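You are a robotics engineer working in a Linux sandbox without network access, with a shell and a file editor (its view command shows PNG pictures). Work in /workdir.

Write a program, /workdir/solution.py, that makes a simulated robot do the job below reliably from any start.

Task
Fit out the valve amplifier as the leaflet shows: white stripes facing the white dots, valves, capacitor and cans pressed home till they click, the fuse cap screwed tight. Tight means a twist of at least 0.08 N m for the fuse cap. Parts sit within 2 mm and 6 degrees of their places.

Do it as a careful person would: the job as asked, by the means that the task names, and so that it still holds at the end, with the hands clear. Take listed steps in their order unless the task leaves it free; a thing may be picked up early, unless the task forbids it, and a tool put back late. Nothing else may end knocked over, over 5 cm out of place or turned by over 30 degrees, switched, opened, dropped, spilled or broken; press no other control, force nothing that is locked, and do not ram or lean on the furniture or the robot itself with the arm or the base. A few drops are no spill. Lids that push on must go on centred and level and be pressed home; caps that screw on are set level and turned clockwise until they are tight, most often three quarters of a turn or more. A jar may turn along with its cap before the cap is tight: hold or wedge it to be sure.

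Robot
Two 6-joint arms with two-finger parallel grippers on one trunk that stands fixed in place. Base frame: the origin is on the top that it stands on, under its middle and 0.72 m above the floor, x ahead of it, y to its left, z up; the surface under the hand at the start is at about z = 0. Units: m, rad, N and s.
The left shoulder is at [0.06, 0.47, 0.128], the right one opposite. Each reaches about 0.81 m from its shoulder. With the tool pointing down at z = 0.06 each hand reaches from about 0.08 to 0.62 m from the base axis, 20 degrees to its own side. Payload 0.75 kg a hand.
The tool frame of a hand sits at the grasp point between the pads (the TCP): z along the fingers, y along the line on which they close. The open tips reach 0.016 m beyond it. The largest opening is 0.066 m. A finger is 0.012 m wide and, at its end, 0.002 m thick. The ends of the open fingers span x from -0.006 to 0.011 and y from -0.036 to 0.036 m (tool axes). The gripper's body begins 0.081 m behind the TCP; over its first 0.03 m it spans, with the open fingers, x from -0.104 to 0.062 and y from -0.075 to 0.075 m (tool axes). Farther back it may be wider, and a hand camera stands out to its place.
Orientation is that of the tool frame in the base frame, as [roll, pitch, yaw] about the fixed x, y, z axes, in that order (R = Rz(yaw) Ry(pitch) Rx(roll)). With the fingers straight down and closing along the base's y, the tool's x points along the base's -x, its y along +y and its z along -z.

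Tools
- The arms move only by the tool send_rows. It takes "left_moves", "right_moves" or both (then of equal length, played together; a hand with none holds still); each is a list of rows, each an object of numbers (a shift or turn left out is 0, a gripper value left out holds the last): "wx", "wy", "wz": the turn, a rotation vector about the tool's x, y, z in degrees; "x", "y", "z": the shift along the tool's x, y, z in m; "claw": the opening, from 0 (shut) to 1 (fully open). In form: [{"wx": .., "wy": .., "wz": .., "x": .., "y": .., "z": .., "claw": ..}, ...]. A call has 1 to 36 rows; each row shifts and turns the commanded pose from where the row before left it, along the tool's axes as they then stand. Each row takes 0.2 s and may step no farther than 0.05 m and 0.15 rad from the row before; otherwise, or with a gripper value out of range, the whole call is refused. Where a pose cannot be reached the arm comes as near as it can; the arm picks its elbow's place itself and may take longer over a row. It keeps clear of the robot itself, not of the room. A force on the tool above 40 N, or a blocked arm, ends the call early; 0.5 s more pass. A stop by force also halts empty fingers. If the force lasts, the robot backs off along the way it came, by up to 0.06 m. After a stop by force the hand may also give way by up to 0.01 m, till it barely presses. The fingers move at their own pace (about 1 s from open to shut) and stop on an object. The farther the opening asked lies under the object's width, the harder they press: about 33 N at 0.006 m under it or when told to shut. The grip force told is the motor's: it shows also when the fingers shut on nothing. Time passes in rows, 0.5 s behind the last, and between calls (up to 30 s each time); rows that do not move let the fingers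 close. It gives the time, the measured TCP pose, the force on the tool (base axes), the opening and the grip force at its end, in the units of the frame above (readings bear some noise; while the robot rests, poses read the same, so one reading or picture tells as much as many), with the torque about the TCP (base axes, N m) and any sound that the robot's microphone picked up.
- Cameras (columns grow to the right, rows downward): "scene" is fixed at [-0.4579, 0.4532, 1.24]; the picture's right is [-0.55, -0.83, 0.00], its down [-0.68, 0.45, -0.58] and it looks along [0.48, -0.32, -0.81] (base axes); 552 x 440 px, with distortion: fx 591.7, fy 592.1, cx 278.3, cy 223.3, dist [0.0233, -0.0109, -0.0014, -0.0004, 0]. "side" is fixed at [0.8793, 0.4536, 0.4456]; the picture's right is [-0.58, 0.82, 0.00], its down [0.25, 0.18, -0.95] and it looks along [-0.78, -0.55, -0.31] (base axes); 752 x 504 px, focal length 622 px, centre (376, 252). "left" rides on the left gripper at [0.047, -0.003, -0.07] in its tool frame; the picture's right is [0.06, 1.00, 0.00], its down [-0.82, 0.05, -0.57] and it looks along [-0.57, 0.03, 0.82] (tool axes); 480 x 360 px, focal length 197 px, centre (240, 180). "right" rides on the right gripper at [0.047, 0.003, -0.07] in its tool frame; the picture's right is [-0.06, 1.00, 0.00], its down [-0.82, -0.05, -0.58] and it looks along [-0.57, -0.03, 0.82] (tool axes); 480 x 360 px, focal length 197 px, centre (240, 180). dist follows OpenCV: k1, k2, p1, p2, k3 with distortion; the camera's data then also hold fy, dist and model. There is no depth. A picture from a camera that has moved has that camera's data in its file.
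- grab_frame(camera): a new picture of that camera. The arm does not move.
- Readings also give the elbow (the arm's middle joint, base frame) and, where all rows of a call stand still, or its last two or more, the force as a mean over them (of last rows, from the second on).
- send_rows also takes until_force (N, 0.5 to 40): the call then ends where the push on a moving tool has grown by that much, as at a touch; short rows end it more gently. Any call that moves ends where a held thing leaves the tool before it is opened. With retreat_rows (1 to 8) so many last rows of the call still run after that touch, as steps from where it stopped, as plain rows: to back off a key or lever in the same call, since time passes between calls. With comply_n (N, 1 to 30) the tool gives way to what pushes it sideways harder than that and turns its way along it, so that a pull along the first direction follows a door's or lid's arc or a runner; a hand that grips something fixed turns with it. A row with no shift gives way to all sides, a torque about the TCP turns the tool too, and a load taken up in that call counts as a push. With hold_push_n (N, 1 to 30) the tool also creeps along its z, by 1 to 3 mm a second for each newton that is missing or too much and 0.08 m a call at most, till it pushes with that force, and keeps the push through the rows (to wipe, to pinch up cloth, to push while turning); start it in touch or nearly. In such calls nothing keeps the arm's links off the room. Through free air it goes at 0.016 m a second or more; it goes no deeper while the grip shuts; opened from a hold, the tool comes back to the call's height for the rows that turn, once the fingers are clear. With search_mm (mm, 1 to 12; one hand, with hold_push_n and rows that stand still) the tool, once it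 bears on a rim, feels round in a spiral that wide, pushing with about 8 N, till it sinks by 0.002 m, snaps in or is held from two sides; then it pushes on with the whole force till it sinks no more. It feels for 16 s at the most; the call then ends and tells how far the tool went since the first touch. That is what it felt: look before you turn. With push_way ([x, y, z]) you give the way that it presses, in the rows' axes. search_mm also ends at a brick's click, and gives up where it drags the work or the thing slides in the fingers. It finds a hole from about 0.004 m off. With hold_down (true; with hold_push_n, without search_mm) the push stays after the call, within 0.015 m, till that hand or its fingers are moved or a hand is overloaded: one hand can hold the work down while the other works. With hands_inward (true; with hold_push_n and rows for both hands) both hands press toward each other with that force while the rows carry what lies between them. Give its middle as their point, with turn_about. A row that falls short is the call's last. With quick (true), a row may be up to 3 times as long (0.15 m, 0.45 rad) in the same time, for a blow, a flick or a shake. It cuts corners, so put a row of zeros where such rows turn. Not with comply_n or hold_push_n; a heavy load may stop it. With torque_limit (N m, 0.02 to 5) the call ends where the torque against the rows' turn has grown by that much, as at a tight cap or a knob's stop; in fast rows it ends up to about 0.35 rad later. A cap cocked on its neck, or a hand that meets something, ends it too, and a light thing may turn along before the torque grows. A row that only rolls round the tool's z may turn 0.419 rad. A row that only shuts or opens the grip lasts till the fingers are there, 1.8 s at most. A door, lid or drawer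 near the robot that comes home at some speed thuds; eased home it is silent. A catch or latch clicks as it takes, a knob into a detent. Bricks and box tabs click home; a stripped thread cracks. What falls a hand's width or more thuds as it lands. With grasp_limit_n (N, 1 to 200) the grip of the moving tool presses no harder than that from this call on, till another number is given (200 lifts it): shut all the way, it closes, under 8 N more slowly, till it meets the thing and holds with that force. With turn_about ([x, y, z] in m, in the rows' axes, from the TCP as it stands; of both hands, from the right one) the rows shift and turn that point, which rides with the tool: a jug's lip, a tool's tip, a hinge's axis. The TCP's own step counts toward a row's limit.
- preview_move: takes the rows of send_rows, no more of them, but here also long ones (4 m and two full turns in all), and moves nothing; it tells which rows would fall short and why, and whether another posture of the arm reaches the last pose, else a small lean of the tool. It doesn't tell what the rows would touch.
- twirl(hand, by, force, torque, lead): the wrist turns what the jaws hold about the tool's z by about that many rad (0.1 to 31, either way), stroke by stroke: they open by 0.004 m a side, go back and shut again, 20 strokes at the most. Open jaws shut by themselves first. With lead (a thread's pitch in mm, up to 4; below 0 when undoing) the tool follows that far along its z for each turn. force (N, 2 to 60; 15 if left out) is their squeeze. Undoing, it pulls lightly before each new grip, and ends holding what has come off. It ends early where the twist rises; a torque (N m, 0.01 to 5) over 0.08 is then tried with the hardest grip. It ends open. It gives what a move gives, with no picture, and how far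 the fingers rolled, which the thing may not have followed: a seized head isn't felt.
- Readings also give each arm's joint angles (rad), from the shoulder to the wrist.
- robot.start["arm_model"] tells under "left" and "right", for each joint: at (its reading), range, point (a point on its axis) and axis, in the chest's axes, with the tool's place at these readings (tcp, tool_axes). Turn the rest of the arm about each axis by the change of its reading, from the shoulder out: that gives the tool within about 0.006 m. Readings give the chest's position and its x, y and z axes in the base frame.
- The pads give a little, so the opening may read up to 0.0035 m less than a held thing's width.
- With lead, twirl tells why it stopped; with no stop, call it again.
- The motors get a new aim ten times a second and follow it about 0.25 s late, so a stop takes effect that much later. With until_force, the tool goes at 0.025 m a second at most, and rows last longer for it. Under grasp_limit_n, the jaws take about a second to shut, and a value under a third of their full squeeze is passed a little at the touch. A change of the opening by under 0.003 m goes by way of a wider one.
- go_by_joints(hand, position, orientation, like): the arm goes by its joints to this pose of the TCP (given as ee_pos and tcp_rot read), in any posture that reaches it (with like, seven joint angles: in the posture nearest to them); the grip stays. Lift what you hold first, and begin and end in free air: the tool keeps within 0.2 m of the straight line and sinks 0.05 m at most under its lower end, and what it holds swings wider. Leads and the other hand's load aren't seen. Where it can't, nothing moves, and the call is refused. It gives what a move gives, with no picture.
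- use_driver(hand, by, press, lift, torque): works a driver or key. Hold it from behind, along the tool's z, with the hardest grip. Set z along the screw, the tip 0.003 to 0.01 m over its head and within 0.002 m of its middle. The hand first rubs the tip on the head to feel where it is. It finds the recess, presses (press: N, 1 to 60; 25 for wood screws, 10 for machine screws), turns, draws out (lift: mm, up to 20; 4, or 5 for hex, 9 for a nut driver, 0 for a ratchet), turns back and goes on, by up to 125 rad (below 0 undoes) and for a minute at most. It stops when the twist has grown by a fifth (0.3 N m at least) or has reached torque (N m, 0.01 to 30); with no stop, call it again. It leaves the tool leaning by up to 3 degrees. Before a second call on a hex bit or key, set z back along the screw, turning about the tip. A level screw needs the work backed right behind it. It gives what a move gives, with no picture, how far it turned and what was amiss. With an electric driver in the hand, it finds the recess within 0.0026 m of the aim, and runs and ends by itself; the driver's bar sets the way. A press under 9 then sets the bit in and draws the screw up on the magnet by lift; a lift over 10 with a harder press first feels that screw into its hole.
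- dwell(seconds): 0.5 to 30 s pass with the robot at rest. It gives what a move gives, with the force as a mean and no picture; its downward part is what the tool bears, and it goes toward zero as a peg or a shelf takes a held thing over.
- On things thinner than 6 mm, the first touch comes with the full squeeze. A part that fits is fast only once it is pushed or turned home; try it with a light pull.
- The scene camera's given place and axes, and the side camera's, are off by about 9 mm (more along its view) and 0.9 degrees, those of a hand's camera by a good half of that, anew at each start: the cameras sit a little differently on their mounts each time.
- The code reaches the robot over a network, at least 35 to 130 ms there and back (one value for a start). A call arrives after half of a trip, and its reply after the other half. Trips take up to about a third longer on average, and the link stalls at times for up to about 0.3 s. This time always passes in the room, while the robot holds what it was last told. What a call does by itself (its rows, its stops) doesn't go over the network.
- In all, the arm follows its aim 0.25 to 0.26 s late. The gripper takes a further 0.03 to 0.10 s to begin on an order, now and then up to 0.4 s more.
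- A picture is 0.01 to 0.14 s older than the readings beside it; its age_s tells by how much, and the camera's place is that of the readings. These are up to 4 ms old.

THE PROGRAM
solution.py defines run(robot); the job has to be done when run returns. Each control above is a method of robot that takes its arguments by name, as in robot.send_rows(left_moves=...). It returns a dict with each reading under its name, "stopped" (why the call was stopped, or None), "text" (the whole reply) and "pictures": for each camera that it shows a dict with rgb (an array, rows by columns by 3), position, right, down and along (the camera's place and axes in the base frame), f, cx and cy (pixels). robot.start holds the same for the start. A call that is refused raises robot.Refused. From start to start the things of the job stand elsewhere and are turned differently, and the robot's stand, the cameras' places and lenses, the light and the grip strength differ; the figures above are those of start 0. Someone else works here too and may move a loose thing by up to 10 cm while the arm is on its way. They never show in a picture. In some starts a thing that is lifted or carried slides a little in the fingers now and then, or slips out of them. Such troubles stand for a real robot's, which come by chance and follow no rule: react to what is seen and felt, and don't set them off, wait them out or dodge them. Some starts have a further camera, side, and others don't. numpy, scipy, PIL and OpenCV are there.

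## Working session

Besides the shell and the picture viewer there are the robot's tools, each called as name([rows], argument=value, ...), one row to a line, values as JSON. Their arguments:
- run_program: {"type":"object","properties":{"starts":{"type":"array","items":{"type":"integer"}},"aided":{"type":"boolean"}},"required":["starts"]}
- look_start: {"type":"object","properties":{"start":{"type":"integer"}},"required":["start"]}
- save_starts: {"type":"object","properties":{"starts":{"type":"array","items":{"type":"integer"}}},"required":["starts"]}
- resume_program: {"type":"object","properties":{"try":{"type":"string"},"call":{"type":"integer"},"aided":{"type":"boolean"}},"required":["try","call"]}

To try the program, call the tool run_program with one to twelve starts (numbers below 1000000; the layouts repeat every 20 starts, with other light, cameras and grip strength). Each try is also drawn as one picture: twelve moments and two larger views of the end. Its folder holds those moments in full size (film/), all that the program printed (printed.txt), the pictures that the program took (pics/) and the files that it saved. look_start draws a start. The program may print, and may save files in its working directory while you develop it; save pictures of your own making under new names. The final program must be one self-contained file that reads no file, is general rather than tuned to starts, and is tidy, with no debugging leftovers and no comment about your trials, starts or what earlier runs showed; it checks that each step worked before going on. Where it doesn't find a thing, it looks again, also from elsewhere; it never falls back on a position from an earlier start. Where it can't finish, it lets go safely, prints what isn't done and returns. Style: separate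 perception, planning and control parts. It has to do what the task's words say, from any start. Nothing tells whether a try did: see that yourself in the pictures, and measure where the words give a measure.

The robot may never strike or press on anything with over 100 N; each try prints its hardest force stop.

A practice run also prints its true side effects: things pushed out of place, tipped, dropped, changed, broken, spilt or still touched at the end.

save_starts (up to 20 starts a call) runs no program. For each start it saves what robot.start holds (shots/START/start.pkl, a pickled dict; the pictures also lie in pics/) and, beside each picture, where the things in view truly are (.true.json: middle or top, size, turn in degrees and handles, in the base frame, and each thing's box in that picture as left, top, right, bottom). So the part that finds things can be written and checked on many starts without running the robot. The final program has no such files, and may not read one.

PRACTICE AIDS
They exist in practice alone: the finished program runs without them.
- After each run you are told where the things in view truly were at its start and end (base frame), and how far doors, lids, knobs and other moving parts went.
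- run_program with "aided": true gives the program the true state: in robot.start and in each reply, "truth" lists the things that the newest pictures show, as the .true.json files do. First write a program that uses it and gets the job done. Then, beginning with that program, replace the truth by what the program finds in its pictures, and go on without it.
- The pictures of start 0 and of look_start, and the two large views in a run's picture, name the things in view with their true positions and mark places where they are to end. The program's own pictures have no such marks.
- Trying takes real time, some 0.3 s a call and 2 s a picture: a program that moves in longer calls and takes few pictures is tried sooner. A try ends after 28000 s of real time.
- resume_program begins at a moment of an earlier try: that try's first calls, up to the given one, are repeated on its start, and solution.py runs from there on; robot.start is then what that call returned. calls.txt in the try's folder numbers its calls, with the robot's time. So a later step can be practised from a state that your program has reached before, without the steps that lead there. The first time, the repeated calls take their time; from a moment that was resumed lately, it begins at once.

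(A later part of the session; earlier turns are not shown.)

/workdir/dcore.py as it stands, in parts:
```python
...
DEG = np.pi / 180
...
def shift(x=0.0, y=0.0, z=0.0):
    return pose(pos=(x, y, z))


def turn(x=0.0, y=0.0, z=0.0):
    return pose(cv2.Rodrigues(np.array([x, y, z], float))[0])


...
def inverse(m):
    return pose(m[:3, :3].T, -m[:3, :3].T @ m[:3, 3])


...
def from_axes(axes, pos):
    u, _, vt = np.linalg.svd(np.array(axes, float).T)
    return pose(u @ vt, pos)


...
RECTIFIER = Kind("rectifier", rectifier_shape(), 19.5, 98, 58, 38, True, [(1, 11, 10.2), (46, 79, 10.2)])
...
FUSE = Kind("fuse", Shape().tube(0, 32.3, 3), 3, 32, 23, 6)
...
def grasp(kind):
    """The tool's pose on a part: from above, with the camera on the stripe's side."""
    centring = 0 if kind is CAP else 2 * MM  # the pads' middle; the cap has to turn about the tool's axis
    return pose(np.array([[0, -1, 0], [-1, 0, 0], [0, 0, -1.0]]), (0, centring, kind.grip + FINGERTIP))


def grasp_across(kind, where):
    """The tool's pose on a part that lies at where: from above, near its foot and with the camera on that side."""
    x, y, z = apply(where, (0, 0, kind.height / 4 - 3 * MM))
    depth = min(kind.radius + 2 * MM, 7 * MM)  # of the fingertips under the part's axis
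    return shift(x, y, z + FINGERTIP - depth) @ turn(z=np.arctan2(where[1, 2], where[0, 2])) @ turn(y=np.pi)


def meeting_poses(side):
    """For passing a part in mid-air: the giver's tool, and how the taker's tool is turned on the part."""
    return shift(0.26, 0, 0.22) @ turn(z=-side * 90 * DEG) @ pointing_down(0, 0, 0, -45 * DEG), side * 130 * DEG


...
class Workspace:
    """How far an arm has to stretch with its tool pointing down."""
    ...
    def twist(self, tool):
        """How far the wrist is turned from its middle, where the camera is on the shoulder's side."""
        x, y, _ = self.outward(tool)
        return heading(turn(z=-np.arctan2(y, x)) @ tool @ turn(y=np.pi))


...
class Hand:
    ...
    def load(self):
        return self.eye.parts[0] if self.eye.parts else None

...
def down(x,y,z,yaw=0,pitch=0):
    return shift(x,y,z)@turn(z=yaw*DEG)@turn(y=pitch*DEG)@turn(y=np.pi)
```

```bash
cd /workdir && cat src/50_plan.py src/60_arm.py
```

```text
# ---------------------------------------------------------------------------
# Planning: the leaflet's steps, grasps, routes and the choice of hand.
# ---------------------------------------------------------------------------

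class Seat:
    """A place for a part's foot on a fixture, given in millimetres.

    On its way down the foot has to pass the heights in gates, the last of which is the rim that it
    enters. hold tells what keeps the part there; push is the force that takes it home, in newtons.
    """

    def __init__(self, label, kind, host, foot, gates, hold=None, push=5):
        self.label, self.kind, self.host, self.hold, self.push = label, kind, host, hold, push
        self.place, self.gates = shift(*np.array(foot) * MM), np.array(gates) * MM


def leaflet(chassis):
    """The seats in the order in which the leaflet fills them."""
    steps = [("rectifier", RECTIFIER, OCTAL_SOCKETS[0], 1, [11], "click", 12),
             ("middle output valve", OUTPUT, OCTAL_SOCKETS[1], 1, [11], "click", 12),
             ("right output valve", OUTPUT, OCTAL_SOCKETS[2], 1, [11], "click", 12),
             ("capacitor", CAPACITOR, RING, 0, [12.3], "click", 16),
             ("fuse", FUSE, FUSE_HOLDER, 0, [20], "bore", 5),
             ("fuse cap", CAP, FUSE_HOLDER, 13, [19, 7], "thread", 5)]
    row = list(zip(("left", "middle", "right"), NOVAL_SOCKETS))
    steps += [(side + " preamp valve", PREAMP, at, 3.3, [7], "click", 12) for side, at in row]
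    steps += [(side + " can", CAN, at, 0, [56.5, 10.2], "click", 12) for side, at in row]
    return [Seat(label, kind, chassis, (*at, DECK + z), *rest) for label, kind, at, z, *rest in steps]


def waiting_places(part, chassis):
    """Where a part can be stood: its place on its board, spots on the deck and on the table before it."""
    foot = part.home[:3, 3] / MM
    rim = part.board.shape.top_near(np.array([foot]) * MM, 0) / MM - foot[2]
    spots = [(part.board, foot, max(rim, 3))]
    spots += [(chassis, spot, 3) for spot in ((-26, -10, DECK), (28, -10, DECK), (-50, -115, 0), (0, -115, 0))]
    return [Seat("waiting " + part.kind.name, part.kind, host, spot, [gate]) for host, spot, gate in spots]


def pointing_down(x, y, z, pitch=0.0):
    return shift(x, y, z) @ turn(y=np.pi + pitch)


def grasp(kind):
    """The tool's pose on a part: from above, with the camera on the stripe's side."""
    centring = 0 if kind is CAP else 2 * MM  # the pads' middle; the cap has to turn about the tool's axis
    return pose(np.array([[0, -1, 0], [-1, 0, 0], [0, 0, -1.0]]), (0, centring, kind.grip + FINGERTIP))


def grasp_across(kind, where):
    """The tool's pose on a part that lies at where: from above, near its foot and with the camera on that side."""
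    x, y, z = apply(where, (0, 0, kind.height / 4 - 3 * MM))
    depth = min(kind.radius + 2 * MM, 7 * MM)  # of the fingertips under the part's axis
    return shift(x, y, z + FINGERTIP - depth) @ turn(z=np.arctan2(where[1, 2], where[0, 2])) @ turn(y=np.pi)


def meeting_poses(side):
    """For passing a part in mid-air: the giver's tool, and how the taker's tool is turned on the part."""
    return shift(0.26, 0, 0.22) @ turn(z=-side * 90 * DEG) @ pointing_down(0, 0, 0, -45 * DEG), side * 130 * DEG


def clearing(kind):
    """How far the hand rises from its grasp till the fingertips are over the part."""
    return kind.height - kind.grip + 14 * MM


def headroom(eye, tool, opening, part):
    """How far the hand could sink from a pose before it meets a known thing other than that part."""
    room = np.inf
    for *at, radius in hand_bulges(opening):
        point = apply(tool, [at])
        for shape, where in eye.solids([part]):
            if top := shape.top_near(apply(inverse(where), point), radius):
                room = min(room, point[0, 2] - where[2, 3] - top)
    return room


def free_yaw(eye, part):
    """The least turn of the grasp that keeps the open hand off the things round a standing part."""
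    tool = lambda yaw: eye.where(part) @ turn(z=yaw) @ grasp(part.kind)
    room = lambda yaw: min(headroom(eye, tool(yaw), part.kind.width + 20 * MM, part), 0)
    return max(np.array([0, -35, 35, -70, 70]) * DEG, key=room)


def close_look(eye, part):
    """A pose from which to look closely at the spot where a lost part may be."""
    x, y, z = eye.where(part)[:3, 3]
    tool = pointing_down(x + 20 * MM, y, z + part.kind.height + FINGERTIP + 25 * MM)
    return shift(z=max(20 * MM - headroom(eye, tool, OPENING + 20 * MM, part), 0)) @ tool


def survey_poses(x, y):
    """Poses from which to look for a fixture: over a spot, then from around it."""
    return [pointing_down(x + dx, y + dy, z, 20 * DEG)
            for dx, dy, z in ((0, 0, 0.23), (0, -0.07, 0.25), (0, 0.07, 0.25), (-0.05, 0, 0.21), (0.03, 0, 0.28))]


class Workspace:
    """How far an arm has to stretch with its tool pointing down."""

    def __init__(self, start, name):
        model = start["arm_model"][name]
        shoulder, elbow, wrist = (np.array(model["point"][k]) for k in (1, 3, 5))
        self.shoulder = shoulder + start["chest position"]
        self.length = norm(elbow - shoulder) + norm(wrist - elbow)
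        self.hand = norm(np.array(model["tcp"]) - wrist)

    def stretch(self, tool):
        return norm(tool[:3, 3] + (0, 0, self.hand) - self.shoulder) / self.length

    def outward(self, tool):
        way = (tool[:3, 3] - self.shoulder) * (1, 1, 0)
        return way / norm(way)

    def twist(self, tool):
        """How far the wrist is turned from its middle, where the camera is on the shoulder's side."""
        x, y, _ = self.outward(tool)
        return heading(turn(z=-np.arctan2(y, x)) @ tool @ turn(y=np.pi))


def clear_height(eye, start, end):
    """The lowest height of the TCP at which the hand and its load pass over all between two poses."""
    path = np.linspace(start[:3, 3], end[:3, 3], 40)
    bulges = [(55 * MM, FINGERTIP), (75 * MM, FINGERTIP - 45 * MM)]  # radius and depth under the TCP
    bulges += [(part.kind.height, 45 * MM) if part.fallen else (part.kind.radius + 14 * MM, part.place[2, 3])
               for part in eye.parts]
    height = 0.0
    for fixture, where in eye.layout().items():
        points = apply(inverse(where), path)
        floor = np.max(path[:, 2] - points[:, 2])
        for radius, depth in bulges:
            tops = [fixture.shape.top_near(points, radius)]
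            tops += [part.place[2, 3] + part.kind.height for part in fixture.parts
                     if norm(points[:, :2] - part.place[:2, 3]).min() < radius + part.kind.radius]
            height = max(height, floor + max(tops) + depth)
    return height + 18 * MM


def route(eye, start, end):
    """The way across at a clear height, from over the start to over the end."""
    height = max(clear_height(eye, start, end), min(start[2, 3], end[2, 3]))
    first, last = (shift(z=max(height - where[2, 3], 0)) @ where for where in (start, end))
    twist = eye.arm.workspace.twist
    if abs(twist(first) - twist(last)) > 160 * DEG:  # the shortest turn may lead into the wrist's stop
        return [first, first @ turn(z=twist(first)), last]
    return [first, last]


# ---------------------------------------------------------------------------
# Control: moving one arm by its readings.
# ---------------------------------------------------------------------------

class Trouble(Exception):
    """A step didn't go as it should."""


class Arm:
    """One arm, its latest readings and the sounds heard while it moved."""

    def __init__(self, robot, name):
        self.robot, self.name = robot, name
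        self.workspace = Workspace(robot.start, name)
        self.sounds, self.shut = [], False
        self.lean = np.eye(3)  # turns the orientation that the motors tell into the true one
        self._read(robot.start)

    def _read(self, reply):
        value = lambda key: np.array(reply[f"{self.name}_{key}"], float)
        self.tool = pose(self.lean @ Rotation.from_euler("xyz", value("tcp_rot")).as_matrix(), value("ee_pos"))
        self.opening, self.push = float(value("gripper_width")), value("wrist_force")[2]
        self.stopped = reply.get("stopped")
        self._listen(reply)

    def _listen(self, reply):
        self.sounds += re.findall("[a-z]+", str(reply.get("heard") or ""))

    def level(self, up):
        """Corrects the readings, by which a level thing was seen with that normal. Returns the correction."""
        at = shift(*self.tool[:3, 3])
        correction = at @ turn(*np.cross(up, (0, 0, 1))) @ inverse(at)
        self.lean, self.tool = correction[:3, :3] @ self.lean, correction @ self.tool
        return correction

    def grab(self):
        reply = self.robot.grab_frame(camera=self.name)
        self._listen(reply)
        return reply["pictures"][self.name]

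    def send(self, rows, **options):
        try:
            self._read(self.robot.send_rows(**{self.name + "_moves": rows}, **options))
        except self.robot.Refused as refusal:
            raise Trouble(f"the {self.name} arm refused a move: {refusal}") from None
        if "claw" in rows[0]:
            self.shut = rows[0]["claw"] == 0

    def _rows(self, start, end, stride):
        """Rows that lead straight from one pose to another."""
        start, end = (pose(self.lean.T @ m[:3, :3], m[:3, 3]) for m in (start, end))
        way = to_twist(inverse(start) @ end)
        count = int(np.ceil(max(norm(way[:3]) / stride, norm(way[3:]) / 0.14) - 1e-3))
        poses = [from_twist(way * k) for k in np.linspace(0, 1, count + 1)]
        steps = [to_twist(inverse(a) @ b) for a, b in zip(poses, poses[1:])]
        return [dict(zip(("x", "y", "z", "wx", "wy", "wz"), np.r_[s[:3], s[3:] / DEG].tolist())) for s in steps]

    def move(self, *targets, stride=0.03, opening=None):
        """Goes from the pose read through the targets, resting a moment at each."""
        path = [self.tool, *targets]
        rows = [row for a, b in zip(path, path[1:]) for row in self._rows(a, b, stride) + [{}]]
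        if opening is not None:
            rows[0]["claw"] = min(opening / OPENING, 1.0)
        for k in range(0, len(rows), 36):
            self.send(rows[k:k + 36])
            if self.stopped:
                raise Trouble(self.stopped)

    def settle(self, target, sideways, vertical, tries, stride=0.015):
        """Moves and corrects till the reading is near the target; soft joints stop short at first."""
        for _ in range(tries):
            error = to_twist(inverse(self.tool) @ target)
            level = abs(error[2]) < vertical
            if level and norm(error[:2]) < sideways and norm(error[3:]) < 1.2 * DEG:
                return
            self.move(target @ shift(z=-error[2] * level), stride=stride)

    def feed(self, target, rim):
        """Comes down to the target in short steps, each of which takes out the sideways error.

        The tool passes the height rim over the target only when it is well centred. It stops early
        at a click or when it is held up.
        """
        lag = 0.0  # how far the command has gone on without the tool
        for step in range(30):
            error, height = to_twist(inverse(self.tool) @ target), self.tool[2, 3]
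            if error[2] < 0 or "snap" in self.sounds or lag > 18 * MM or (lag > 5 * MM and self.push > 20):
                return
            down = 3 * MM
            if error[2] > rim and norm(error[:2]) > 0.8 * MM and step < 10:
                down = np.clip(error[2] - rim - 2 * MM, 0, down)
            self.move(target @ shift(z=down - error[2]))
            lag = max(lag + down - (height - self.tool[2, 3]), 0)

    def draw(self, start, height):
        """Lifts straight up from a pose, in short steps till the joints' slack is taken up."""
        for _ in range(8):
            risen = to_twist(inverse(start) @ self.tool)
            if -risen[2] > 4 * MM and norm(risen[:2]) < 1 * MM or -risen[2] > 12 * MM:
                break
            self.move(start @ shift(z=risen[2] - 3 * MM))
        self.move(start @ shift(z=-height), stride=0.015)

    def rise(self, target):
        """Goes up after a descent, first taking up the joints' slack, which would swing the tool inward."""
        slack = shift(*self.workspace.outward(self.tool) * 2.5 * MM + (0, 0, 6 * MM))
        self.move(slack @ self.tool, slack @ target, stride=0.012)

    def grip(self, opening):
        self.send([{"claw": min(opening / OPENING, 1.0)}])
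        if self.shut:
            self.send([{}])

    def _bear(self, rows, force, **options):
        down = self.tool[:3, :3].T @ self.lean @ (0, 0, -1)
        self.send(rows, hold_push_n=force, push_way=down.tolist(), **options)

    def press(self, force):
        """Pushes down till the tool sinks no more."""
        for _ in range(6):
            height = self.tool[2, 3]
            self._bear([{}] * 8, force)
            if height - self.tool[2, 3] < 1 * MM or "snap" in self.sounds:
                return

    def seek(self, force):
        """Pushes down, feeling round for the hole if the load lands on its rim."""
        self._bear([{}] * 8, force, search_mm=4)

    def roll(self, angle, step, **options):
        """Turns the tool about its axis; positive is clockwise from above."""
        count = min(int(np.ceil(abs(angle) / step)), 35)
        self.send([{"wz": angle / count / DEG} for _ in range(count)] + [{}], **options)
```

```bash
cd /workdir && cat src/70_hand.py
```

```text
# ---------------------------------------------------------------------------
# Control: what a hand can do by sight and touch.
# ---------------------------------------------------------------------------

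class Hand:
    """An arm with its camera. Each skill checks its outcome and raises Trouble if that is amiss."""

    STROKE = 75 * DEG  # how far the hand turns to either side when it screws
    FUMBLES = 2        # after so many setbacks with one grasp the part is stood down and taken anew

    def __init__(self, robot, name, chassis, boards):
        self.arm = Arm(robot, name)
        self.eye = Eye(self.arm, robot.start["pictures"][name], [chassis, *boards.values()])
        self.chassis, self.board, self.side = chassis, boards[name], 1 if name == "left" else -1
        self.ready = False
        self.fumbles = 0   # setbacks with the present grasp
        self.searches = 0
        self.origin = None  # where the tool was when it picked up a fallen part

    @property
    def load(self):
        return self.eye.parts[0] if self.eye.parts else None

    # Moving about

    def travel(self, end, opening=None):
        self.arm.move(*route(self.eye, self.arm.tool, end), end, opening=None if self.load else opening)

    def rest(self):
        """Makes room for the other hand."""
        self.travel(pointing_down(0.25, 0.3 * self.side, 0.21))

    def recover(self):
        """Gets clear after a setback, keeping hold of the load if it is still in the fingers."""
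        if self.load:
            self.fumbles += 1
            self.arm.grip(0)
            if self.arm.opening < 2 * MM:
                self.load.lose(*self.eye.ground(self.arm.tool[:3, 3]))
        elif self.arm.shut and self.arm.opening > 2 * MM:
            self.arm.grip(self.arm.opening + 15 * MM)
        if self.arm.tool[2, 3] < 0.19:
            self.arm.rise(shift(z=min(0.07, 0.2 - self.arm.tool[2, 3])) @ self.arm.tool)

    # Looking

    def views(self, x, y, first=0):
        """Looks down on a spot from one pose after another."""
        poses = survey_poses(x, y)
        for where in poses[first % len(poses):] + poses[:first % len(poses)]:
            self.travel(shift(z=30 * MM if self.load else 0) @ where, opening=OPENING)
            yield self.eye.look()

    def survey(self):
        """Calibrates the camera on the fingers, then finds the chassis and this side's board."""
        shots = []
        for where, opening in zip(survey_poses(0.28, 0.28 * self.side), np.array([66, 30, 48, 22, 57]) * MM):
            self.travel(where, opening)
            self.arm.grip(opening)
            shots.append((self.arm.grab(), self.arm.opening))
            if len(shots) >= 3 and self.eye.calibrate(shots) > 0.55:
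                break
        else:
            raise Trouble(f"the {self.arm.name} camera doesn't show the fingers")
        self.find(self.chassis)
        self.find(self.board)
        self.ready = True

    def find(self, fixture):
        """Looks for a fixture unless its place is known: where it was last seen, else on its side."""
        if self.eye.knows(fixture):
            return
        x, y = (0.21, 0.0) if fixture is self.chassis else (0.24, 0.27 * self.side)
        if fixture.pose is not None:
            x, y = fixture.pose[:2, 3]
        if fixture is self.chassis:
            y = y / 2 + 0.06 * self.side
        if not any(self.eye.find(fixture, view) for view in self.views(min(x + 0.05, 0.3), y)):
            raise Trouble(f"the {fixture.name} can't be found")

    def search(self, part):
        """Looks for a lost part from above, then closely at each likely spot; next time it looks elsewhere."""
        self.find(part.host)
        last, (x, y) = (part.host, part.place), self.eye.where(part)[:2, 3]
        self.searches += 1
        tried = []
        for view in self.views(min(x + 0.03, 0.32), y, self.searches - 1):
            for hint in self.eye.spot(part, self.follow(part.host, view), 0.13)[:3]:
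                if all(norm((hint.middle - other)[:2]) > 12 * MM for other in tried):
                    tried.append(hint.middle)
                    part.lose(*self.eye.ground(hint.middle))
                    self.find(part.host)
                    self.travel(close_look(self.eye, part), OPENING)
                    for sighting in self.eye.spot(part, self.follow(part.host, self.eye.look()), 15 * MM)[:1]:
                        if sighting.support > 0.55:
                            return part.put(sighting.host, sighting.place, sighting.fallen)
                    part.lose(*last)
        part.lose(*((self.chassis, shift(z=DECK * MM)) if part.host is part.board else (part.board, part.home)))
        raise Trouble(f"the {part.kind.name} can't be found")

    def follow(self, fixture, view):
        if not self.eye.follow(fixture, view):
            raise Trouble(f"the {fixture.name} isn't where it was")
        return view

    def look_at(self, part):
        view = self.follow(part.host, self.eye.look())
        check = self.eye.check_loose if part.fallen else self.eye.check_standing
        if not part.seat and not check(part, view):
            part.lose(part.host, part.place)
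            raise Trouble(f"the {part.kind.name} isn't where it was")
        return view

    def look_at_load(self, seat):
        self.check_load(self.follow(seat.host, self.eye.look()), strict=seat.hold is not None)

    def check_load(self, view, strict=True):
        """Measures how the load sits in the fingers. To be fitted it has to sit well; to be stood down, not."""
        part = self.load
        self.feel(part)
        seen = self.eye.check_held(part, view)
        if seen and part.kind.striped and not part.fallen:
            self.eye.check_stripe(part, view)
        if strict and not seen:
            raise Trouble(f"the {part.kind.name} doesn't sit in the fingers as it did")
        if strict and part.place[2, 3] > grasp(part.kind)[2, 3] + 7 * MM:
            self.fumbles = self.FUMBLES
            raise Trouble(f"the {part.kind.name} has slid down in the fingers")

    def feel(self, part, slack=0.5):
        """Checks that the fingers' opening suits the part, which may be too narrow by a share of its width."""
        if not part.kind.width * (1 - slack) - 1.5 * MM < self.arm.opening < 2 * part.kind.radius + 2 * MM:
            raise Trouble(f"the {part.kind.name} isn't in the fingers")

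    # Taking hold

    def over(self, part, height, yaw=0.0):
        """The tool's pose that height above its grasp on a part."""
        if part.fallen:
            return shift(z=height) @ grasp_across(part.kind, self.eye.where(part))
        return self.eye.where(part) @ shift(z=height) @ turn(z=yaw) @ grasp(part.kind)

    def hover(self, part, yaw=0.0, back=0.0):
        """Goes over a part with open fingers and looks at it."""
        self.find(part.host)
        self.travel(self.over(part, clearing(part.kind) + 18 * MM, yaw) @ shift(x=back), part.kind.width + 18 * MM)
        return self.look_at(part)

    def face_stripe(self, valve):
        """Turns a valve's frame to its stripe, looking from the sides as well if need be."""
        for side in 0, -45 * DEG, 45 * DEG:
            self.eye.check_stripe(valve, self.hover(valve, side, back=0 if valve.stripe_seen else 30 * MM))
            if valve.stripe_seen:
                return
        valve.place = valve.place @ turn(z=80 * DEG)  # the stripe is at the back: a side grasp brings it round

    def descend(self, part, yaw=0.0):
        self.arm.settle(self.over(part, clearing(part.kind), yaw), 3 * MM, 12 * MM, 3, stride=0.03)
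        self.arm.move(self.over(part, 2 * MM, yaw), stride=0.015)

    def close_on(self, part, yaw=0.0):
        self.look_at(part)
        self.arm.settle(self.over(part, 0, yaw), 1.1 * MM, 2 * MM, 5)
        self.arm.grip(0)
        self.feel(part, slack=0.2 if part.fallen else 0.1)

    def pick(self, part):
        if part.kind.striped:
            self.face_stripe(part)
        else:
            self.hover(part)
        part.place = part.place @ turn(z=free_yaw(self.eye, part))
        part.stripe_seen = False  # to be read again in the hand, as closing fingers may roll a valve
        self.descend(part)
        self.close_on(part)
        origin = self.eye.where(part)
        place = inverse(self.arm.tool) @ origin
        part.put(self.eye, shift(y=-apply(place, (0, 0, part.kind.grip))[1]) @ place)
        self.fumbles = 0
        self.arm.draw(origin @ inverse(part.place), 50 * MM)
        self.check_load(self.eye.look())

    def let_go(self, part):
        self.arm.grip(part.kind.width + 15 * MM)
        offset = inverse(self.eye.where(part)) @ self.arm.tool @ inverse(grasp(part.kind))
        self.arm.rise(self.over(part, clearing(part.kind) + 3 * MM, heading(offset)))

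    # Standing a fallen part up again

    def gather(self, part):
        """Picks up a part that lies on its side."""
        if headroom(self.eye, self.over(part, 0), part.kind.width + 18 * MM, part) < -3 * MM:
            raise Trouble(f"the {part.kind.name} lies where the hand has no room")
        self.hover(part)
        self.descend(part)
        self.close_on(part)
        self.origin = self.over(part, 0)
        part.put(self.eye, inverse(self.origin) @ self.eye.where(part), fallen=True)
        self.fumbles = 0
        self.arm.draw(self.origin, 50 * MM)
        self.check_load(self.eye.look())

    def lay_back(self):
        """Lays a fallen part down where it was picked up."""
        self.travel(shift(z=40 * MM) @ self.origin)
        self.arm.settle(shift(z=2 * MM) @ self.origin, 3 * MM, 3 * MM, 3)
        self.load.lose(*self.eye.ground(self.origin[:3, 3]))
        self.back_off()

    def back_off(self):
        self.arm.grip(self.arm.opening + 20 * MM)
        self.arm.move(self.arm.tool @ shift(z=-70 * MM), stride=0.015)

    def offer(self):
        """Holds a fallen part out. Returns its place on the chassis' frame, turned for the other hand's grasp."""
        tool, yaw = meeting_poses(self.side)
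        self.travel(tool)
        self.check_load(self.eye.look())
        where, across = self.eye.where(self.load), self.arm.tool[:3, 1]
        where = from_axes([across, np.cross(where[:3, 2], across), where[:3, 2]], where[:3, 3])
        return inverse(self.eye.layout()[self.chassis]) @ where @ turn(z=yaw)

    def accept(self, part):
        """Takes a part by its top out of the other hand."""
        self.travel(self.over(part, clearing(part.kind) + 25 * MM), OPENING)
        for height, play in (clearing(part.kind), 8 * MM), (4 * MM, 3 * MM), (0, 2 * MM):
            if not self.eye.check_loose(part, self.eye.look(), play):
                raise Trouble(f"the {part.kind.name} doesn't show in the other hand")
            self.arm.settle(self.over(part, height), 1.5 * MM, 2 * MM, 4)
        self.arm.grip(0)
        self.feel(part, slack=0.15)
        part.put(self.eye, inverse(grasp(part.kind)))
        self.fumbles = self.FUMBLES  # to be stood down and taken anew

    # Fitting

    def seating(self, seat, height):
        """The tool's pose that holds the load that height above a seat."""
        return self.eye.where(seat) @ shift(z=height) @ inverse(self.load.place)

    def offset(self, seat):
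        """The load's pose in the frame of a seat."""
        return inverse(self.eye.where(seat)) @ self.eye.where(self.load)

    def carry(self, seat):
        """Brings the load over a seat, looking before it comes down; to the back row it goes from the front."""
        self.find(seat.host)
        front = 70 * MM if seat.hold and seat.place[1, 3] > 0 else 0
        end = shift(*self.eye.where(seat)[:3, 1] * -front) @ self.seating(seat, seat.gates[0] + 22 * MM)
        self.arm.move(*route(self.eye, self.arm.tool, end))
        self.look_at_load(seat)
        if front:
            self.travel(self.seating(seat, seat.gates[0] + 22 * MM))

    def insert(self, seat):
        """Threads the load through the seat's gates and pushes it home."""
        part, clicks = self.load, seat.hold == "click"
        stops = [*seat.gates[:-1] - 3 * MM, -3 * MM if clicks else 2 * MM]
        for gate, stop in zip(seat.gates, stops):
            self.arm.settle(self.seating(seat, gate + 10 * MM), 2 * MM, 4 * MM, 3)
            self.look_at_load(seat)
            if seat.hold and part.kind.striped and not part.stripe_seen:
                raise Trouble(f"the stripe of the {seat.label} can't be seen")
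            self.arm.feed(self.seating(seat, stop), gate - stop)
        if not clicks:
            self.arm.press(seat.push)
        if seat.gates[-1] > 5 * MM and self.offset(seat)[2, 3] > 4 * MM:
            self.arm.seek(seat.push)
        self.look_at_load(seat)
        if self.offset(seat)[2, 3] > (4 if seat.hold else 8) * MM:
            raise Trouble(f"the {seat.label} doesn't go in")
        if clicks:
            self.confirm_click(seat)

    def confirm_click(self, seat):
        if "snap" not in self.arm.sounds:
            self.arm.press(seat.push + 6)
            self.look_at_load(seat)
        offset = self.offset(seat)
        if "snap" not in self.arm.sounds or "pop" in self.arm.sounds:
            raise Trouble(f"the {seat.label} didn't click home cleanly")
        if norm(offset[:2, 2]) > 4 * DEG:
            raise Trouble(f"the {seat.label} sits askew")
        if seat.kind.striped and abs(heading(offset)) > 4 * DEG:
            raise Trouble(f"the stripe of the {seat.label} is off its dot")

    def screw(self, cap):
        """Turns the gripped cap clockwise, stroke by stroke, till two strokes in a row find it tight."""
        yaw = lambda: heading(inverse(self.eye.where(cap)) @ self.arm.tool @ inverse(grasp(CAP)))
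        tight = False
        for _ in range(14):
            angle, step, limit = (50 * DEG, 0.1, 0.14) if tight else (yaw() + self.STROKE, 0.2, 0.12)
            self.arm.roll(angle, step, torque_limit=limit, hold_push_n=3)
            stopped = "torque" in (self.arm.stopped or "")
            self.feel(cap, slack=0.1)
            if tight and stopped:
                return
            tight = stopped
            self.arm.grip(CAP.width + 12 * MM)
            self.arm.roll(yaw() - self.STROKE, 0.4)
            self.close_on(cap, self.STROKE)
        raise Trouble("the fuse cap doesn't get tight")

    def deliver(self, seat):
        """Puts the load into a seat, makes it fast there and lets go."""
        part = self.load
        self.carry(seat)
        self.insert(seat)
        offset = self.offset(seat)
        stray = (0, 0) if seat.hold else offset[:2, 3]
        part.put(seat.host, seat.place @ flat(*stray, heading(offset)))
        if seat.hold in ("click", "thread"):
            part.seat = seat
            if seat.hold == "thread":
                self.screw(part)
            part.fast = True
        self.let_go(part)
        if seat.hold == "bore":
            self.look_at(part)
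            part.seat, part.fast = seat, True

    def refasten(self, part):
        """Takes hold of a part in its seat and presses it home or screws it tight."""
        yaw = self.STROKE if part.seat.hold == "thread" else 0.0
        self.hover(part, yaw)
        self.descend(part, yaw)
        self.close_on(part, yaw)
        if part.seat.hold == "thread":
            self.screw(part)
        else:
            self.arm.press(part.seat.push + 2)
        part.fast = True
        self.let_go(part)
```

```bash
cd /workdir && cat src/80_job.py src/90_run.py dbg.py instr.py tail.py inj2.py dr1.py
```

```text
# ---------------------------------------------------------------------------
# The job: the leaflet's steps in their order, taken up again after each setback.
# ---------------------------------------------------------------------------

class Job:
    """Fits out the amplifier."""

    EASY_STRETCH, FULL_STRETCH = 0.96, 0.985
    PATIENCE = 8  # setbacks in a row

    def __init__(self, robot):
        self.chassis = Fixture("chassis", chassis_shape(), DECK)
        boards = {"left": Fixture("large board", large_board_shape(), BOARD, LARGE_BOARD_KIT),
                  "right": Fixture("small board", small_board_shape(), BOARD, SMALL_BOARD_KIT, LEAFLET_ROOM)}
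        self.parts = [part for board in boards.values() for part in board.parts]
        self.seats = leaflet(self.chassis)
        self.hands = [Hand(robot, name, self.chassis, boards) for name in ("right", "left")]
        self.active = self.hands[1]

    def undone(self):
        return [seat for seat in self.seats if not any(part.seat is seat and part.fast for part in self.parts)]

    def part_for(self, seat):
        """The part that is in the seat already, else the spare one that has come farthest."""
        parts = [part for part in self.parts if part.kind is seat.kind and part.seat in (seat, None)]
        return max(parts, key=lambda part: (part.seat is seat, part is self.active.load, part.host is self.chassis))

    def stretch(self, hand, thing):
        return hand.arm.workspace.stretch(hand.eye.where(thing) @ shift(z=clearing(thing.kind)) @ grasp(thing.kind))

    def hands_for(self, thing, limit):
        """The hands that reach a part or a seat, the nearer one first; at least one."""
        nearer, other = sorted(self.hands, key=lambda hand: self.stretch(hand, thing))
        return [nearer, other] if self.stretch(other, thing) < limit else [nearer]

    def waiting_place(self, taker):
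        """A free spot for the active hand's load, within easy reach of the hand that is to take it on."""
        eye, load = self.active.eye, self.active.load

        def free(spot):
            at = eye.where(spot)[:2, 3]
            return norm(at) > 0.11 and all(
                norm(eye.where(part)[:2, 3] - at) > part.kind.radius + load.kind.radius + 15 * MM
                for part in self.parts if part is not load and not part.lost)

        strain = lambda spot: max(self.stretch(self.active, spot), self.stretch(taker, spot), 0.93)
        return min(waiting_places(load, self.chassis), key=lambda spot: (not free(spot), strain(spot)))

    def use(self, hand):
        if hand is not self.active:
            self.active.rest()
        self.active = hand
        return hand

    def hand_over(self):
        """Passes a fallen part from the active hand to the other, which gets it the right way up."""
        giver, part = self.active, self.active.load
        taker = next(hand for hand in self.hands if hand is not giver)
        offered, held = giver.offer(), part.place
        part.put(self.chassis, offered)
        try:
            taker.accept(part)
        except Trouble:
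            part.put(giver.eye, held, fallen=True)
            taker.back_off()
            taker.rest()
            raise
        try:
            giver.back_off()
            giver.rest()
        finally:
            self.active = taker

    def stand_down(self, taker):
        if self.active.load.fallen:
            self.active.lay_back()
        else:
            self.active.deliver(self.waiting_place(taker))

    def advance(self, seat):
        """Takes the next action on the way to filling a seat."""
        for hand in self.hands:
            if not hand.ready:
                return self.use(hand).survey()
        hand, part, fitters = self.active, self.part_for(seat), self.hands_for(seat, self.EASY_STRETCH)
        good_hold = hand.load is part and hand.fumbles < hand.FUMBLES
        if good_hold and part.fallen:
            self.hand_over()
        elif good_hold and hand in fitters:
            hand.deliver(seat)
        elif hand.load:
            self.stand_down(hand if hand in fitters else fitters[0])
        elif part.seat:
            self.use(fitters[0]).refasten(part)
        elif part.lost:
            self.use(self.hands_for(part, 0)[0]).search(part)
        elif part.fallen:
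            self.use(self.hands_for(part, 0)[0]).gather(part)
        else:
            takers = self.hands_for(part, self.FULL_STRETCH)
            self.use(next((hand for hand in takers if hand in fitters), takers[0])).pick(part)

    def heed_sounds(self, seat):
        """A pop tells that something came loose: the topmost part at that seat has to be pressed again."""
        if any("pop" in hand.arm.sounds for hand in self.hands):
            stack = [part for part in self.parts if part.seat and norm((part.place - seat.place)[:2, 3]) < 10 * MM]
            if stack:
                max(stack, key=lambda part: self.seats.index(part.seat)).fast = False
        for hand in self.hands:
            hand.arm.sounds.clear()

    def work(self):
        setbacks, fewest, shaken = 0, len(self.seats), False
        for _ in range(200):
            undone = self.undone()
            if len(undone) < fewest:
                setbacks, fewest = 0, len(undone)
            if not undone or setbacks >= self.PATIENCE:
                return
            try:
                if shaken:
                    self.active.recover()
                else:
                    self.advance(undone[0])
                shaken = False
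            except Trouble as trouble:
                print(f"Setback: {trouble}.")
                setbacks, shaken = setbacks + 1, True
            self.heed_sounds(undone[0])

    def withdraw(self):
        """Stands down whatever is still held and takes the hand clear."""
        hand = self.active
        for _ in range(3):
            try:
                hand.recover()
                if hand.load:
                    self.stand_down(hand)
                return hand.rest()
            except Trouble as trouble:
                print(f"Setback: {trouble}.")
        with contextlib.suppress(Trouble):
            if hand.load:
                hand.arm.press(4)
                hand.arm.grip(hand.arm.opening + 15 * MM)
                hand.arm.rise(shift(z=0.08) @ hand.arm.tool)


def run(robot):
    job = Job(robot)
    job.work()
    job.withdraw()
    undone = [seat.label for seat in job.undone()]
    print("Not fitted: " + ", ".join(undone) + "." if undone else "The amplifier is fitted out.")
# ---- development helpers -------------------------------------------------
import pickle, time
np.set_printoptions(suppress=True)
def wrap(angle): return (angle + np.pi) % (2 * np.pi) - np.pi
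def show(m):
    v=to_twist(m); return 'mm %s deg %s'%(np.round(v[:3]*1e3,1),np.round(np.degrees(v[3:]),1))
def overlay(view,things,scale=2,gamma=0.7,hide=()):
    pic=view.picture
    im=((pic.rgb[...,::-1]/255.)**gamma*255).astype(np.uint8); im=cv2.resize(im,None,fx=scale,fy=scale,interpolation=cv2.INTER_CUBIC)
    if things:
        P,_=visible_edges(list(things),list(hide),view.camera[:3,3]); q=apply(inverse(view.camera),P); q=q[q[:,2]>0.005]; u=pic.project(q); u=u[pic.shows(u)]
        for p in u: cv2.circle(im,tuple(np.round((p+.5)*scale-.5).astype(int).tolist()),1 if scale>2 else 0,(0,255,0),-1)
    return im[::-1,::-1].copy()
def truth_pose(truth,name):
    t=[t for t in truth if name in t['name']][0]; return flat(t['centre'][0],t['centre'][1],np.radians(t['yaw']))
def down(x,y,z,yaw=0,pitch=0):
    return shift(x,y,z)@turn(z=yaw*DEG)@turn(y=pitch*DEG)@turn(y=np.pi)
LOG=[]; STATE={'t':0,'things':[]}; OUT=[]
def log(*a): OUT.append(' '.join(str(x) for x in a))
def note_truth(truth):
    known=STATE['things']
    for name in set(t['name'] for t in truth):
        new=[t for t in truth if t['name']==name]; old=[t for t in known if t['name']==name]
        if STATE.get('first',True): known+=new; continue
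        pairs=sorted([(np.linalg.norm(np.array(a['centre'])-b['centre']),i,j) for i,a in enumerate(new) for j,b in enumerate(old)])
        ui,uj=set(),set()
        for d,i,j in pairs:
            if i in ui or j in uj: continue
            ui.add(i); uj.add(j); a,b=new[i],old[j]
            if d>0.0025 or abs(a['tilt']-b['tilt'])>1 or abs(wrap((a['yaw']-b['yaw'])*DEG))>2.5*DEG:
                log('        T',name,a['centre'],'yaw',a['yaw'],'tilt',a['tilt'],'(%.0f mm)'%(d*1e3)); b.update(a)
        known+=[a for i,a in enumerate(new) if i not in ui]
    STATE['first']=False
def instrument(robot):
    if robot.start.get('truth'): note_truth(robot.start['truth'])
    def wrap_(cls,name,after):
        f=getattr(cls,name)
        def g(self,*a,**k):
            out=f(self,*a,**k); after(self,out,*a,**k); return out
        setattr(cls,name,g)
    def before(cls,name,fn):
        if not hasattr(cls,name): return
        f=getattr(cls,name)
        def g(self,*a,**k):
            fn(self,*a,**k); return f(self,*a,**k)
        setattr(cls,name,g)
    def read(self,out,reply):
        self.reply=reply; STATE['t']=reply['clock']; STATE['n']=STATE.get('n',0)+1
        if reply['stopped'] or reply.get('heard'): log('   ! t%.0f'%reply['clock'],self.name,(reply['stopped'] or '').replace('; the commanded pose is now the measured one','')[:150],'heard:',reply.get('heard'),'F',reply[self.name+'_wrist_force'],'Tz',reply[self.name+'_torque'][2],'w %.1f'%(self.opening*1e3),'p',reply[self.name+'_ee_pos'])
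    wrap_(Arm,'_read',read)
    grab=robot.grab_frame
    def grab2(camera):
        r=grab(camera=camera)
        if r.get('truth'): note_truth(r['truth'])
        STATE['truth']=r.get('truth'); return r
    robot.grab_frame=grab2
    def grabbed(self,out): STATE['d']=out; STATE['k']=len(LOG); LOG.append(dict(h=self.name,d=dict(out,rgb=cv2.imencode('.png',out['rgb'])[1]),r={k:v for k,v in self.reply.items() if k not in('pictures','text')},mount=[h.eye.mount for h in STATE['hands'] if h.arm is self][0],tool=self.tool,tag=STATE.get('tag'),kind=None,truth=STATE['truth']))
    wrap_(Arm,'grab',grabbed)
    wrap_(Eye,'calibrate',lambda s,o,*a: log('calib %.2f'%o,show(inverse(s.given_mount)@s.mount)))
    def ff(s,f,F,v,g,c):
        log('  [%d] t%.0f %s %.2f/%d %s'%(STATE['k'],STATE['t'],F.name,f.support,f.count,show(inverse(g)@f.pose)))
        if f.support>LOG[-1].get('support',0): LOG[-1].update(track=f.pose,F=F.name,parts=[(p.kind.name,p.place) for p in F.parts],support=f.support)
    wrap_(Eye,'_fit_fixture',ff)
    def fp(s,f,p,v,g,c):
        log('      %s %s %.2f/%d %s'%(p.kind.name,'held' if p.host is s else 'stands',f.support,f.count,show(inverse(g)@f.pose))); LOG[-1].update(kind=p.kind.name,part=f.pose,held=p.host is s,psupport=f.support)
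    wrap_(Eye,'_fit_part',fp)
    fs=globals()['find_stripe']
    def fs2(*a):
        o=fs(*a); log('      stripe %.1f (%.2f)'%(o[0]/DEG,o[1])); return o
    globals()['find_stripe']=fs2
    for n in ('pick','carry','insert','screw','let_go','search','refasten','recover'):
        before(Hand,n,lambda s,p=None,*a,n=n,**k: (STATE.update(tag=n),log('== t%.0f'%STATE['t'],s.arm.name,n,getattr(p,'label',None) or p and p.kind.name),STATE.update(seat=p) if n=='carry' else 0))
    def sk(tag):
        def f(s,*a):
            for hand in STATE['hands']:
                if s in (hand.arm,hand) and hand.load: log('      foot',tag,'t%.0f'%STATE['t'],show(hand.offset(STATE['seat'])))
        return f
    before(Arm,'seek',sk('>seek')); wrap_(Arm,'seek',sk('seek>')); before(Arm,'press',sk('>press')); wrap_(Arm,'press',sk('press>'))
    wrap_(Hand,'insert',sk('end'))
    before(Arm,'feed',lambda s,*a: (STATE.update(feed=1),sk('>feed')(s))); wrap_(Arm,'feed',lambda s,o,*a: (STATE.update(feed=0),sk('feed>')(s)))
    def stepped(s,o,*a,**k):
        if STATE.get('feed'):
            hand=[h for h in STATE['hands'] if h.arm is s][0]
            if hand.load: log('         step',np.round(to_twist(hand.offset(STATE['seat']))[:3]*1e3,1),'F',s.reply[s.name+'_wrist_force'])
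    wrap_(Arm,'move',stepped)
    wrap_(Eye,'_track',lambda s,o,F,v,f: LOG[-1].update(track=F.pose,tool=v.tool))
    wrap_(Job,'__init__',lambda s,o,*a: STATE.update(hands=s.hands,job=s))
    init=Trouble.__init__
    def ti(self,*a): init(self,*a); log('TROUBLE t%.0f'%STATE['t'],a[0])
    Trouble.__init__=ti
def dump(robot):
    pickle.dump((robot.start,LOG),open('log.pkl','wb')); open('log.txt','w').write('\n'.join(OUT)+'\n')
plain_run=run
def run(robot):
    instrument(robot)
    try: plain_run(robot)
    finally:
        robot.grab_frame(camera='scene'); dump(robot)
plain_run=run
def run(robot):
    instrument(robot)
    try:
        job=Job(robot); job.PATIENCE=3
        seats={s.label:s for s in job.seats}; done=set()
        def once(k):
            if k in done: return False
            done.add(k); log('INJECT',k); return True
        ca=Hand.carry
        def carry(s,seat):
            if once(seat.kind.name):
                if seat.kind in(CAPACITOR,CAN): s.arm.move(shift(-0.004,0.005,0.02)@s.arm.tool)
                s.arm.send([{'claw':(seat.kind.width+10*MM)/OPENING}]); s.arm.move(shift(z=0.06)@s.arm.tool); s.arm.grip(0)
                raise Trouble('slipped')
            return ca(s,seat)
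        Hand.carry=carry
        for n in 'rectifier','capacitor','fuse','fuse cap','left preamp valve','left can':
            job.seats=[seats[n]]; job.work(); print(n,'undone' if job.undone() else 'ok')
            if job.active.load: job.withdraw()
        job.withdraw()
    finally:
        robot.grab_frame(camera='scene'); dump(robot)
def run(robot):
    instrument(robot)
    try:
        job=Job(robot); rng=np.random.default_rng(int(abs(robot.start['left_ee_pos'][0])*1e4))
        for h in job.hands: job.use(h).survey()
        right,left=job.hands; P=job.parts
        r=[p for p in P if p.kind is PREAMP]; c=[p for p in P if p.kind is CAN]
        order=[(left,P[0]),(left,P[1]),(left,P[3]),(left,P[4]),(left,P[5]),(right,r[0]),(right,c[0]),(right,r[2]),(right,c[2])]
        for hand,p in order:
            job.use(hand)
            try:
                hand.pick(p)
                seat=[s for s in job.seats if s.kind is p.kind][0]
                a,b=route(hand.eye,hand.arm.tool,hand.seating(seat,0.04))
                u=max(rng.uniform(-0.5,0.9),0); b=shift(*(b-a)[:3,3]*u)@a
                hand.arm.move(a,b); at=hand.arm.tool[:3,3].copy(); foot=hand.eye.where(p)[:3,3]
                hand.arm.send([{'claw':(p.kind.width+6*MM)/OPENING}]); p.lose(*hand.eye.ground(at))
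                log('DROP',p.kind.name,np.round(foot,3),round(u,2))
                hand.recover()
                for k,view in zip(range(2),hand.views(min(at[0]+0.03,0.32),at[1])):
                    for f in hand.chassis,hand.board: hand.eye.follow(f,view)
                    LOG[-1].update(drop=p.kind.name,last=foot,layout={f.name:w for f,w in hand.eye.layout().items()},standing=[(q.kind.name,q.host.name,q.place) for q in P if not q.lost],tool=view.tool)
                log('HEARD',hand.arm.sounds); hand.arm.sounds.clear()
            except Trouble as t:
                print(p.kind.name,t); hand.recover()
                if hand.load: job.withdraw()
        job.withdraw()
    finally:
        robot.grab_frame(camera='scene'); dump(robot)
```

```bash
cd /workdir && sed -i 's/pointing_down(0, 0, 0, -45 \* DEG), side \* 130 \* DEG/pointing_down(0, 0, 0, -45 * DEG), -side * 50 * DEG/' src/50_plan.py && ./build.sh instr.py tail.py && cat > mt.py <<'E'
import pickle
from dcore import *
start=pickle.load(open('shots/0/start.pkl','rb'))
for side,g,t in (1,'left','right'),(-1,'right','left'):
    tool,yaw=meeting_poses(side)
    for kind in RECTIFIER,FUSE:
        lying=shift(0.3,0,kind.radius)@turn(y=90*DEG)
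        place=inverse(grasp_across(kind,lying))@lying
        where=tool@place; across=tool[:3,1]
        where=from_axes([across,np.cross(where[:3,2],across),where[:3,2]],where[:3,3])@turn(z=yaw)
        tk=where@grasp(kind)
        print(g,kind.name,'giver z',tool[:3,2].round(2),'cam',tool[:3,0].round(2),'| taker z',tk[:3,2].round(2),'cam',tk[:3,0].round(2),'cam.gz %.2f'%(tk[:3,0]@tool[:3,2]),tk[:3,3].round(3))
        print('   twist giver %.0f taker %.0f'%(Workspace(start,g).twist(tool)/DEG,Workspace(start,t).twist(tk)/DEG))
W=Workspace(start,'left')
for yaw in -150,-90,0,90,150:
    m=down(0.3,0.2,0.2,yaw); print(yaw,round(W.twist(m)/DEG),round(W.twist(m@turn(z=W.twist(m)))/DEG))
E
python3 mt.py; cat kin.py | head -60; cat sm.py | head -40; cat lv.py
```

```text
left rectifier giver z [ 0.   -0.71 -0.71] cam [-0.    0.71 -0.71] | taker z [-0.    0.71 -0.71] cam [-0.77 -0.45 -0.45] cam.gz 0.64 [ 0.262 -0.043  0.252]
   twist giver -23 taker -34
left fuse giver z [ 0.   -0.71 -0.71] cam [-0.    0.71 -0.71] | taker z [-0.    0.71 -0.71] cam [-0.77 -0.45 -0.45] cam.gz 0.64 [ 0.262 -0.031  0.237]
   twist giver -23 taker -35
right rectifier giver z [ 0.    0.71 -0.71] cam [-0.   -0.71 -0.71] | taker z [-0.   -0.71 -0.71] cam [-0.77  0.45 -0.45] cam.gz 0.64 [0.262 0.043 0.252]
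   twist giver 23 taker 34
right fuse giver z [ 0.    0.71 -0.71] cam [-0.   -0.71 -0.71] | taker z [-0.   -0.71 -0.71] cam [-0.77  0.45 -0.45] cam.gz 0.64 [0.262 0.031 0.237]
   twist giver 23 taker 35
-150 -102 0
-90 -42 0
0 48 0
90 138 0
150 -162 0
from geo import *
J6=[0,1,3,4,5,6]
class Chain:
    def __init__(s,start,h):
        m=start['arm_model'][h]; o=np.array(start['chest position'])
        s.q0=np.array(m['at'])[J6]; s.pt=np.array(m['point'])[J6]+o; s.ax=np.array(m['axis'])[J6]; s.ax/=np.linalg.norm(s.ax,axis=1)[:,None]
        s.M=T(ortho(np.array(m['tool_axes']).T),np.array(m['tcp'])+o)
    def fk(s,q,jac=False):
        G=np.eye(4); ax=[];pt=[]
        for a,p,d in zip(s.ax,s.pt,q-s.q0):
            ax.append(G[:3,:3]@a); pt.append(app(G,p)); R=cv2.Rodrigues(a*d)[0]; G=G@T(R,p-R@p)
        X=G@s.M
        if not jac: return X
        ax=np.array(ax); return X,np.vstack([np.cross(ax,X[:3,3]-np.array(pt)).T,ax.T])
    def ik(s,X,q):
        q=np.array(q,float)
        for _ in range(20):
            Y,J=s.fk(q,True); e=np.r_[X[:3,3]-Y[:3,3],Rot.from_matrix(X[:3,:3]@Y[:3,:3].T).as_rotvec()]
            d=np.linalg.solve(J.T@J+1e-8*np.eye(6),J.T@e); q+=d*min(1,0.5/(abs(d).max()+1e-12))
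            if abs(e).max()<1e-7: break
        return q
# summary of a run's log: worst supports, big corrections, troubles
import re,sys
for run in sys.argv[1:]:
    L=open(f'runs/{run}/log.txt').read().split('\n'); print('#####',run); head=None; shown=None
    for i,l in enumerate(L):
        if l.startswith('=='): head=l
        flag=l.startswith('TROUBLE') or ('!' in l[:5] and 'heard: snap ' not in l and 'torque grew' not in l)
        m=re.search(r'([\d.]+)/(\d+) mm \[(.*?)\] deg \[(.*?)\]',l)
        if m and head:
            s=float(m[1]); d=[abs(float(x)) for x in m[3].split()]; r=[abs(float(x)) for x in m[4].split()]
            if 'held' in l: flag=s<0.55 or max(d[0],d[2])>2.8 or d[1]>3.5 or max(r)>3.5
            elif 'stands' in l: flag=s<0.48 or max(d)>2 and "let_go" not in head
            else: flag=s<0.52 or max(d)>25 or max(r)>3
        m=re.search(r'stripe (\S+) \((\S+)\)',l)
        if m and head and 'pick' not in head: flag=abs(float(m[1]))>4 and float(m[2])>0.12
        m=re.search(r'  T (.*) \[.*tilt (\d+) \((\d+) mm',l)
        if m: flag=int(m[2])>4 or (('board' in m[1] or 'chassis' in m[1] or 'leaflet' in m[1]) and int(m[3])>4) or (head is None or 'pick' in head) and int(m[3])>4
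        if flag:
            if shown!=head: print(head); shown=head
            print(l[:190])
# view logged pictures with overlays: python3 lv.py RUN k1 k2 ... [-s scale] [-c cols] [--crop l t r b]
import sys,argparse
from dcore import *
ap=argparse.ArgumentParser(); ap.add_argument('run'); ap.add_argument('ks',type=int,nargs='+'); ap.add_argument('-s',type=float,default=1); ap.add_argument('-c',type=int,default=3); ap.add_argument('--crop',type=int,nargs=4); ap.add_argument('-n',action='store_true'); ap.add_argument('-o',default='v/a.png')
def load(run):
    start,LOG=pickle.load(open(f'runs/{run}/log.pkl','rb'))
    for e in LOG:
        if e['d']['rgb'].ndim<3: e['d']['rgb']=cv2.imdecode(e['d']['rgb'],1)
    return start,LOG
KINDS={k.name:k for k in (RECTIFIER,OUTPUT,CAPACITOR,FUSE,CAP,PREAMP,CAN)}
SHAPES={'chassis':chassis_shape(),'large board':large_board_shape(),'small board':small_board_shape()}
def tool_of(e):
    if 'tool' in e: return e['tool']
    h=e['h']; return pose(Rotation.from_euler('xyz',e['r'][h+'_tcp_rot']).as_matrix(),e['r'][h+'_ee_pos'])
def view_of(e):
    eye=Eye.__new__(Eye); eye.mount=e['mount']; return eye.view(e['d'],tool_of(e),e['r'][e['h']+'_gripper_width'])
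if __name__=='__main__':
    a=ap.parse_args(); start,LOG=load(a.run); ims=[]
    for k in a.ks:
        e=LOG[k]; v=view_of(e); things=[]
        if 'track' in e and not a.n: things=[(SHAPES[e['F']],e['track'])]
        if e.get('kind') and not a.n: things.append((KINDS[e['kind']].shape,e['part']))
        im=overlay(v,things,scale=3)
        if a.crop: l,t,r,b=[3*x for x in a.crop]; im=im[t:b,l:r]
        im=cv2.resize(im,None,fx=a.s/3,fy=a.s/3,interpolation=cv2.INTER_AREA); cv2.putText(im,str(k),(3,14),0,0.5,(0,255,255),1); ims.append(im)
    while len(ims)%a.c and len(ims)>a.c: ims.append(ims[0]*0)
    cv2.imwrite(a.o,np.vstack([np.hstack(ims[i:i+a.c]) for i in range(0,len(ims),a.c)]))
```

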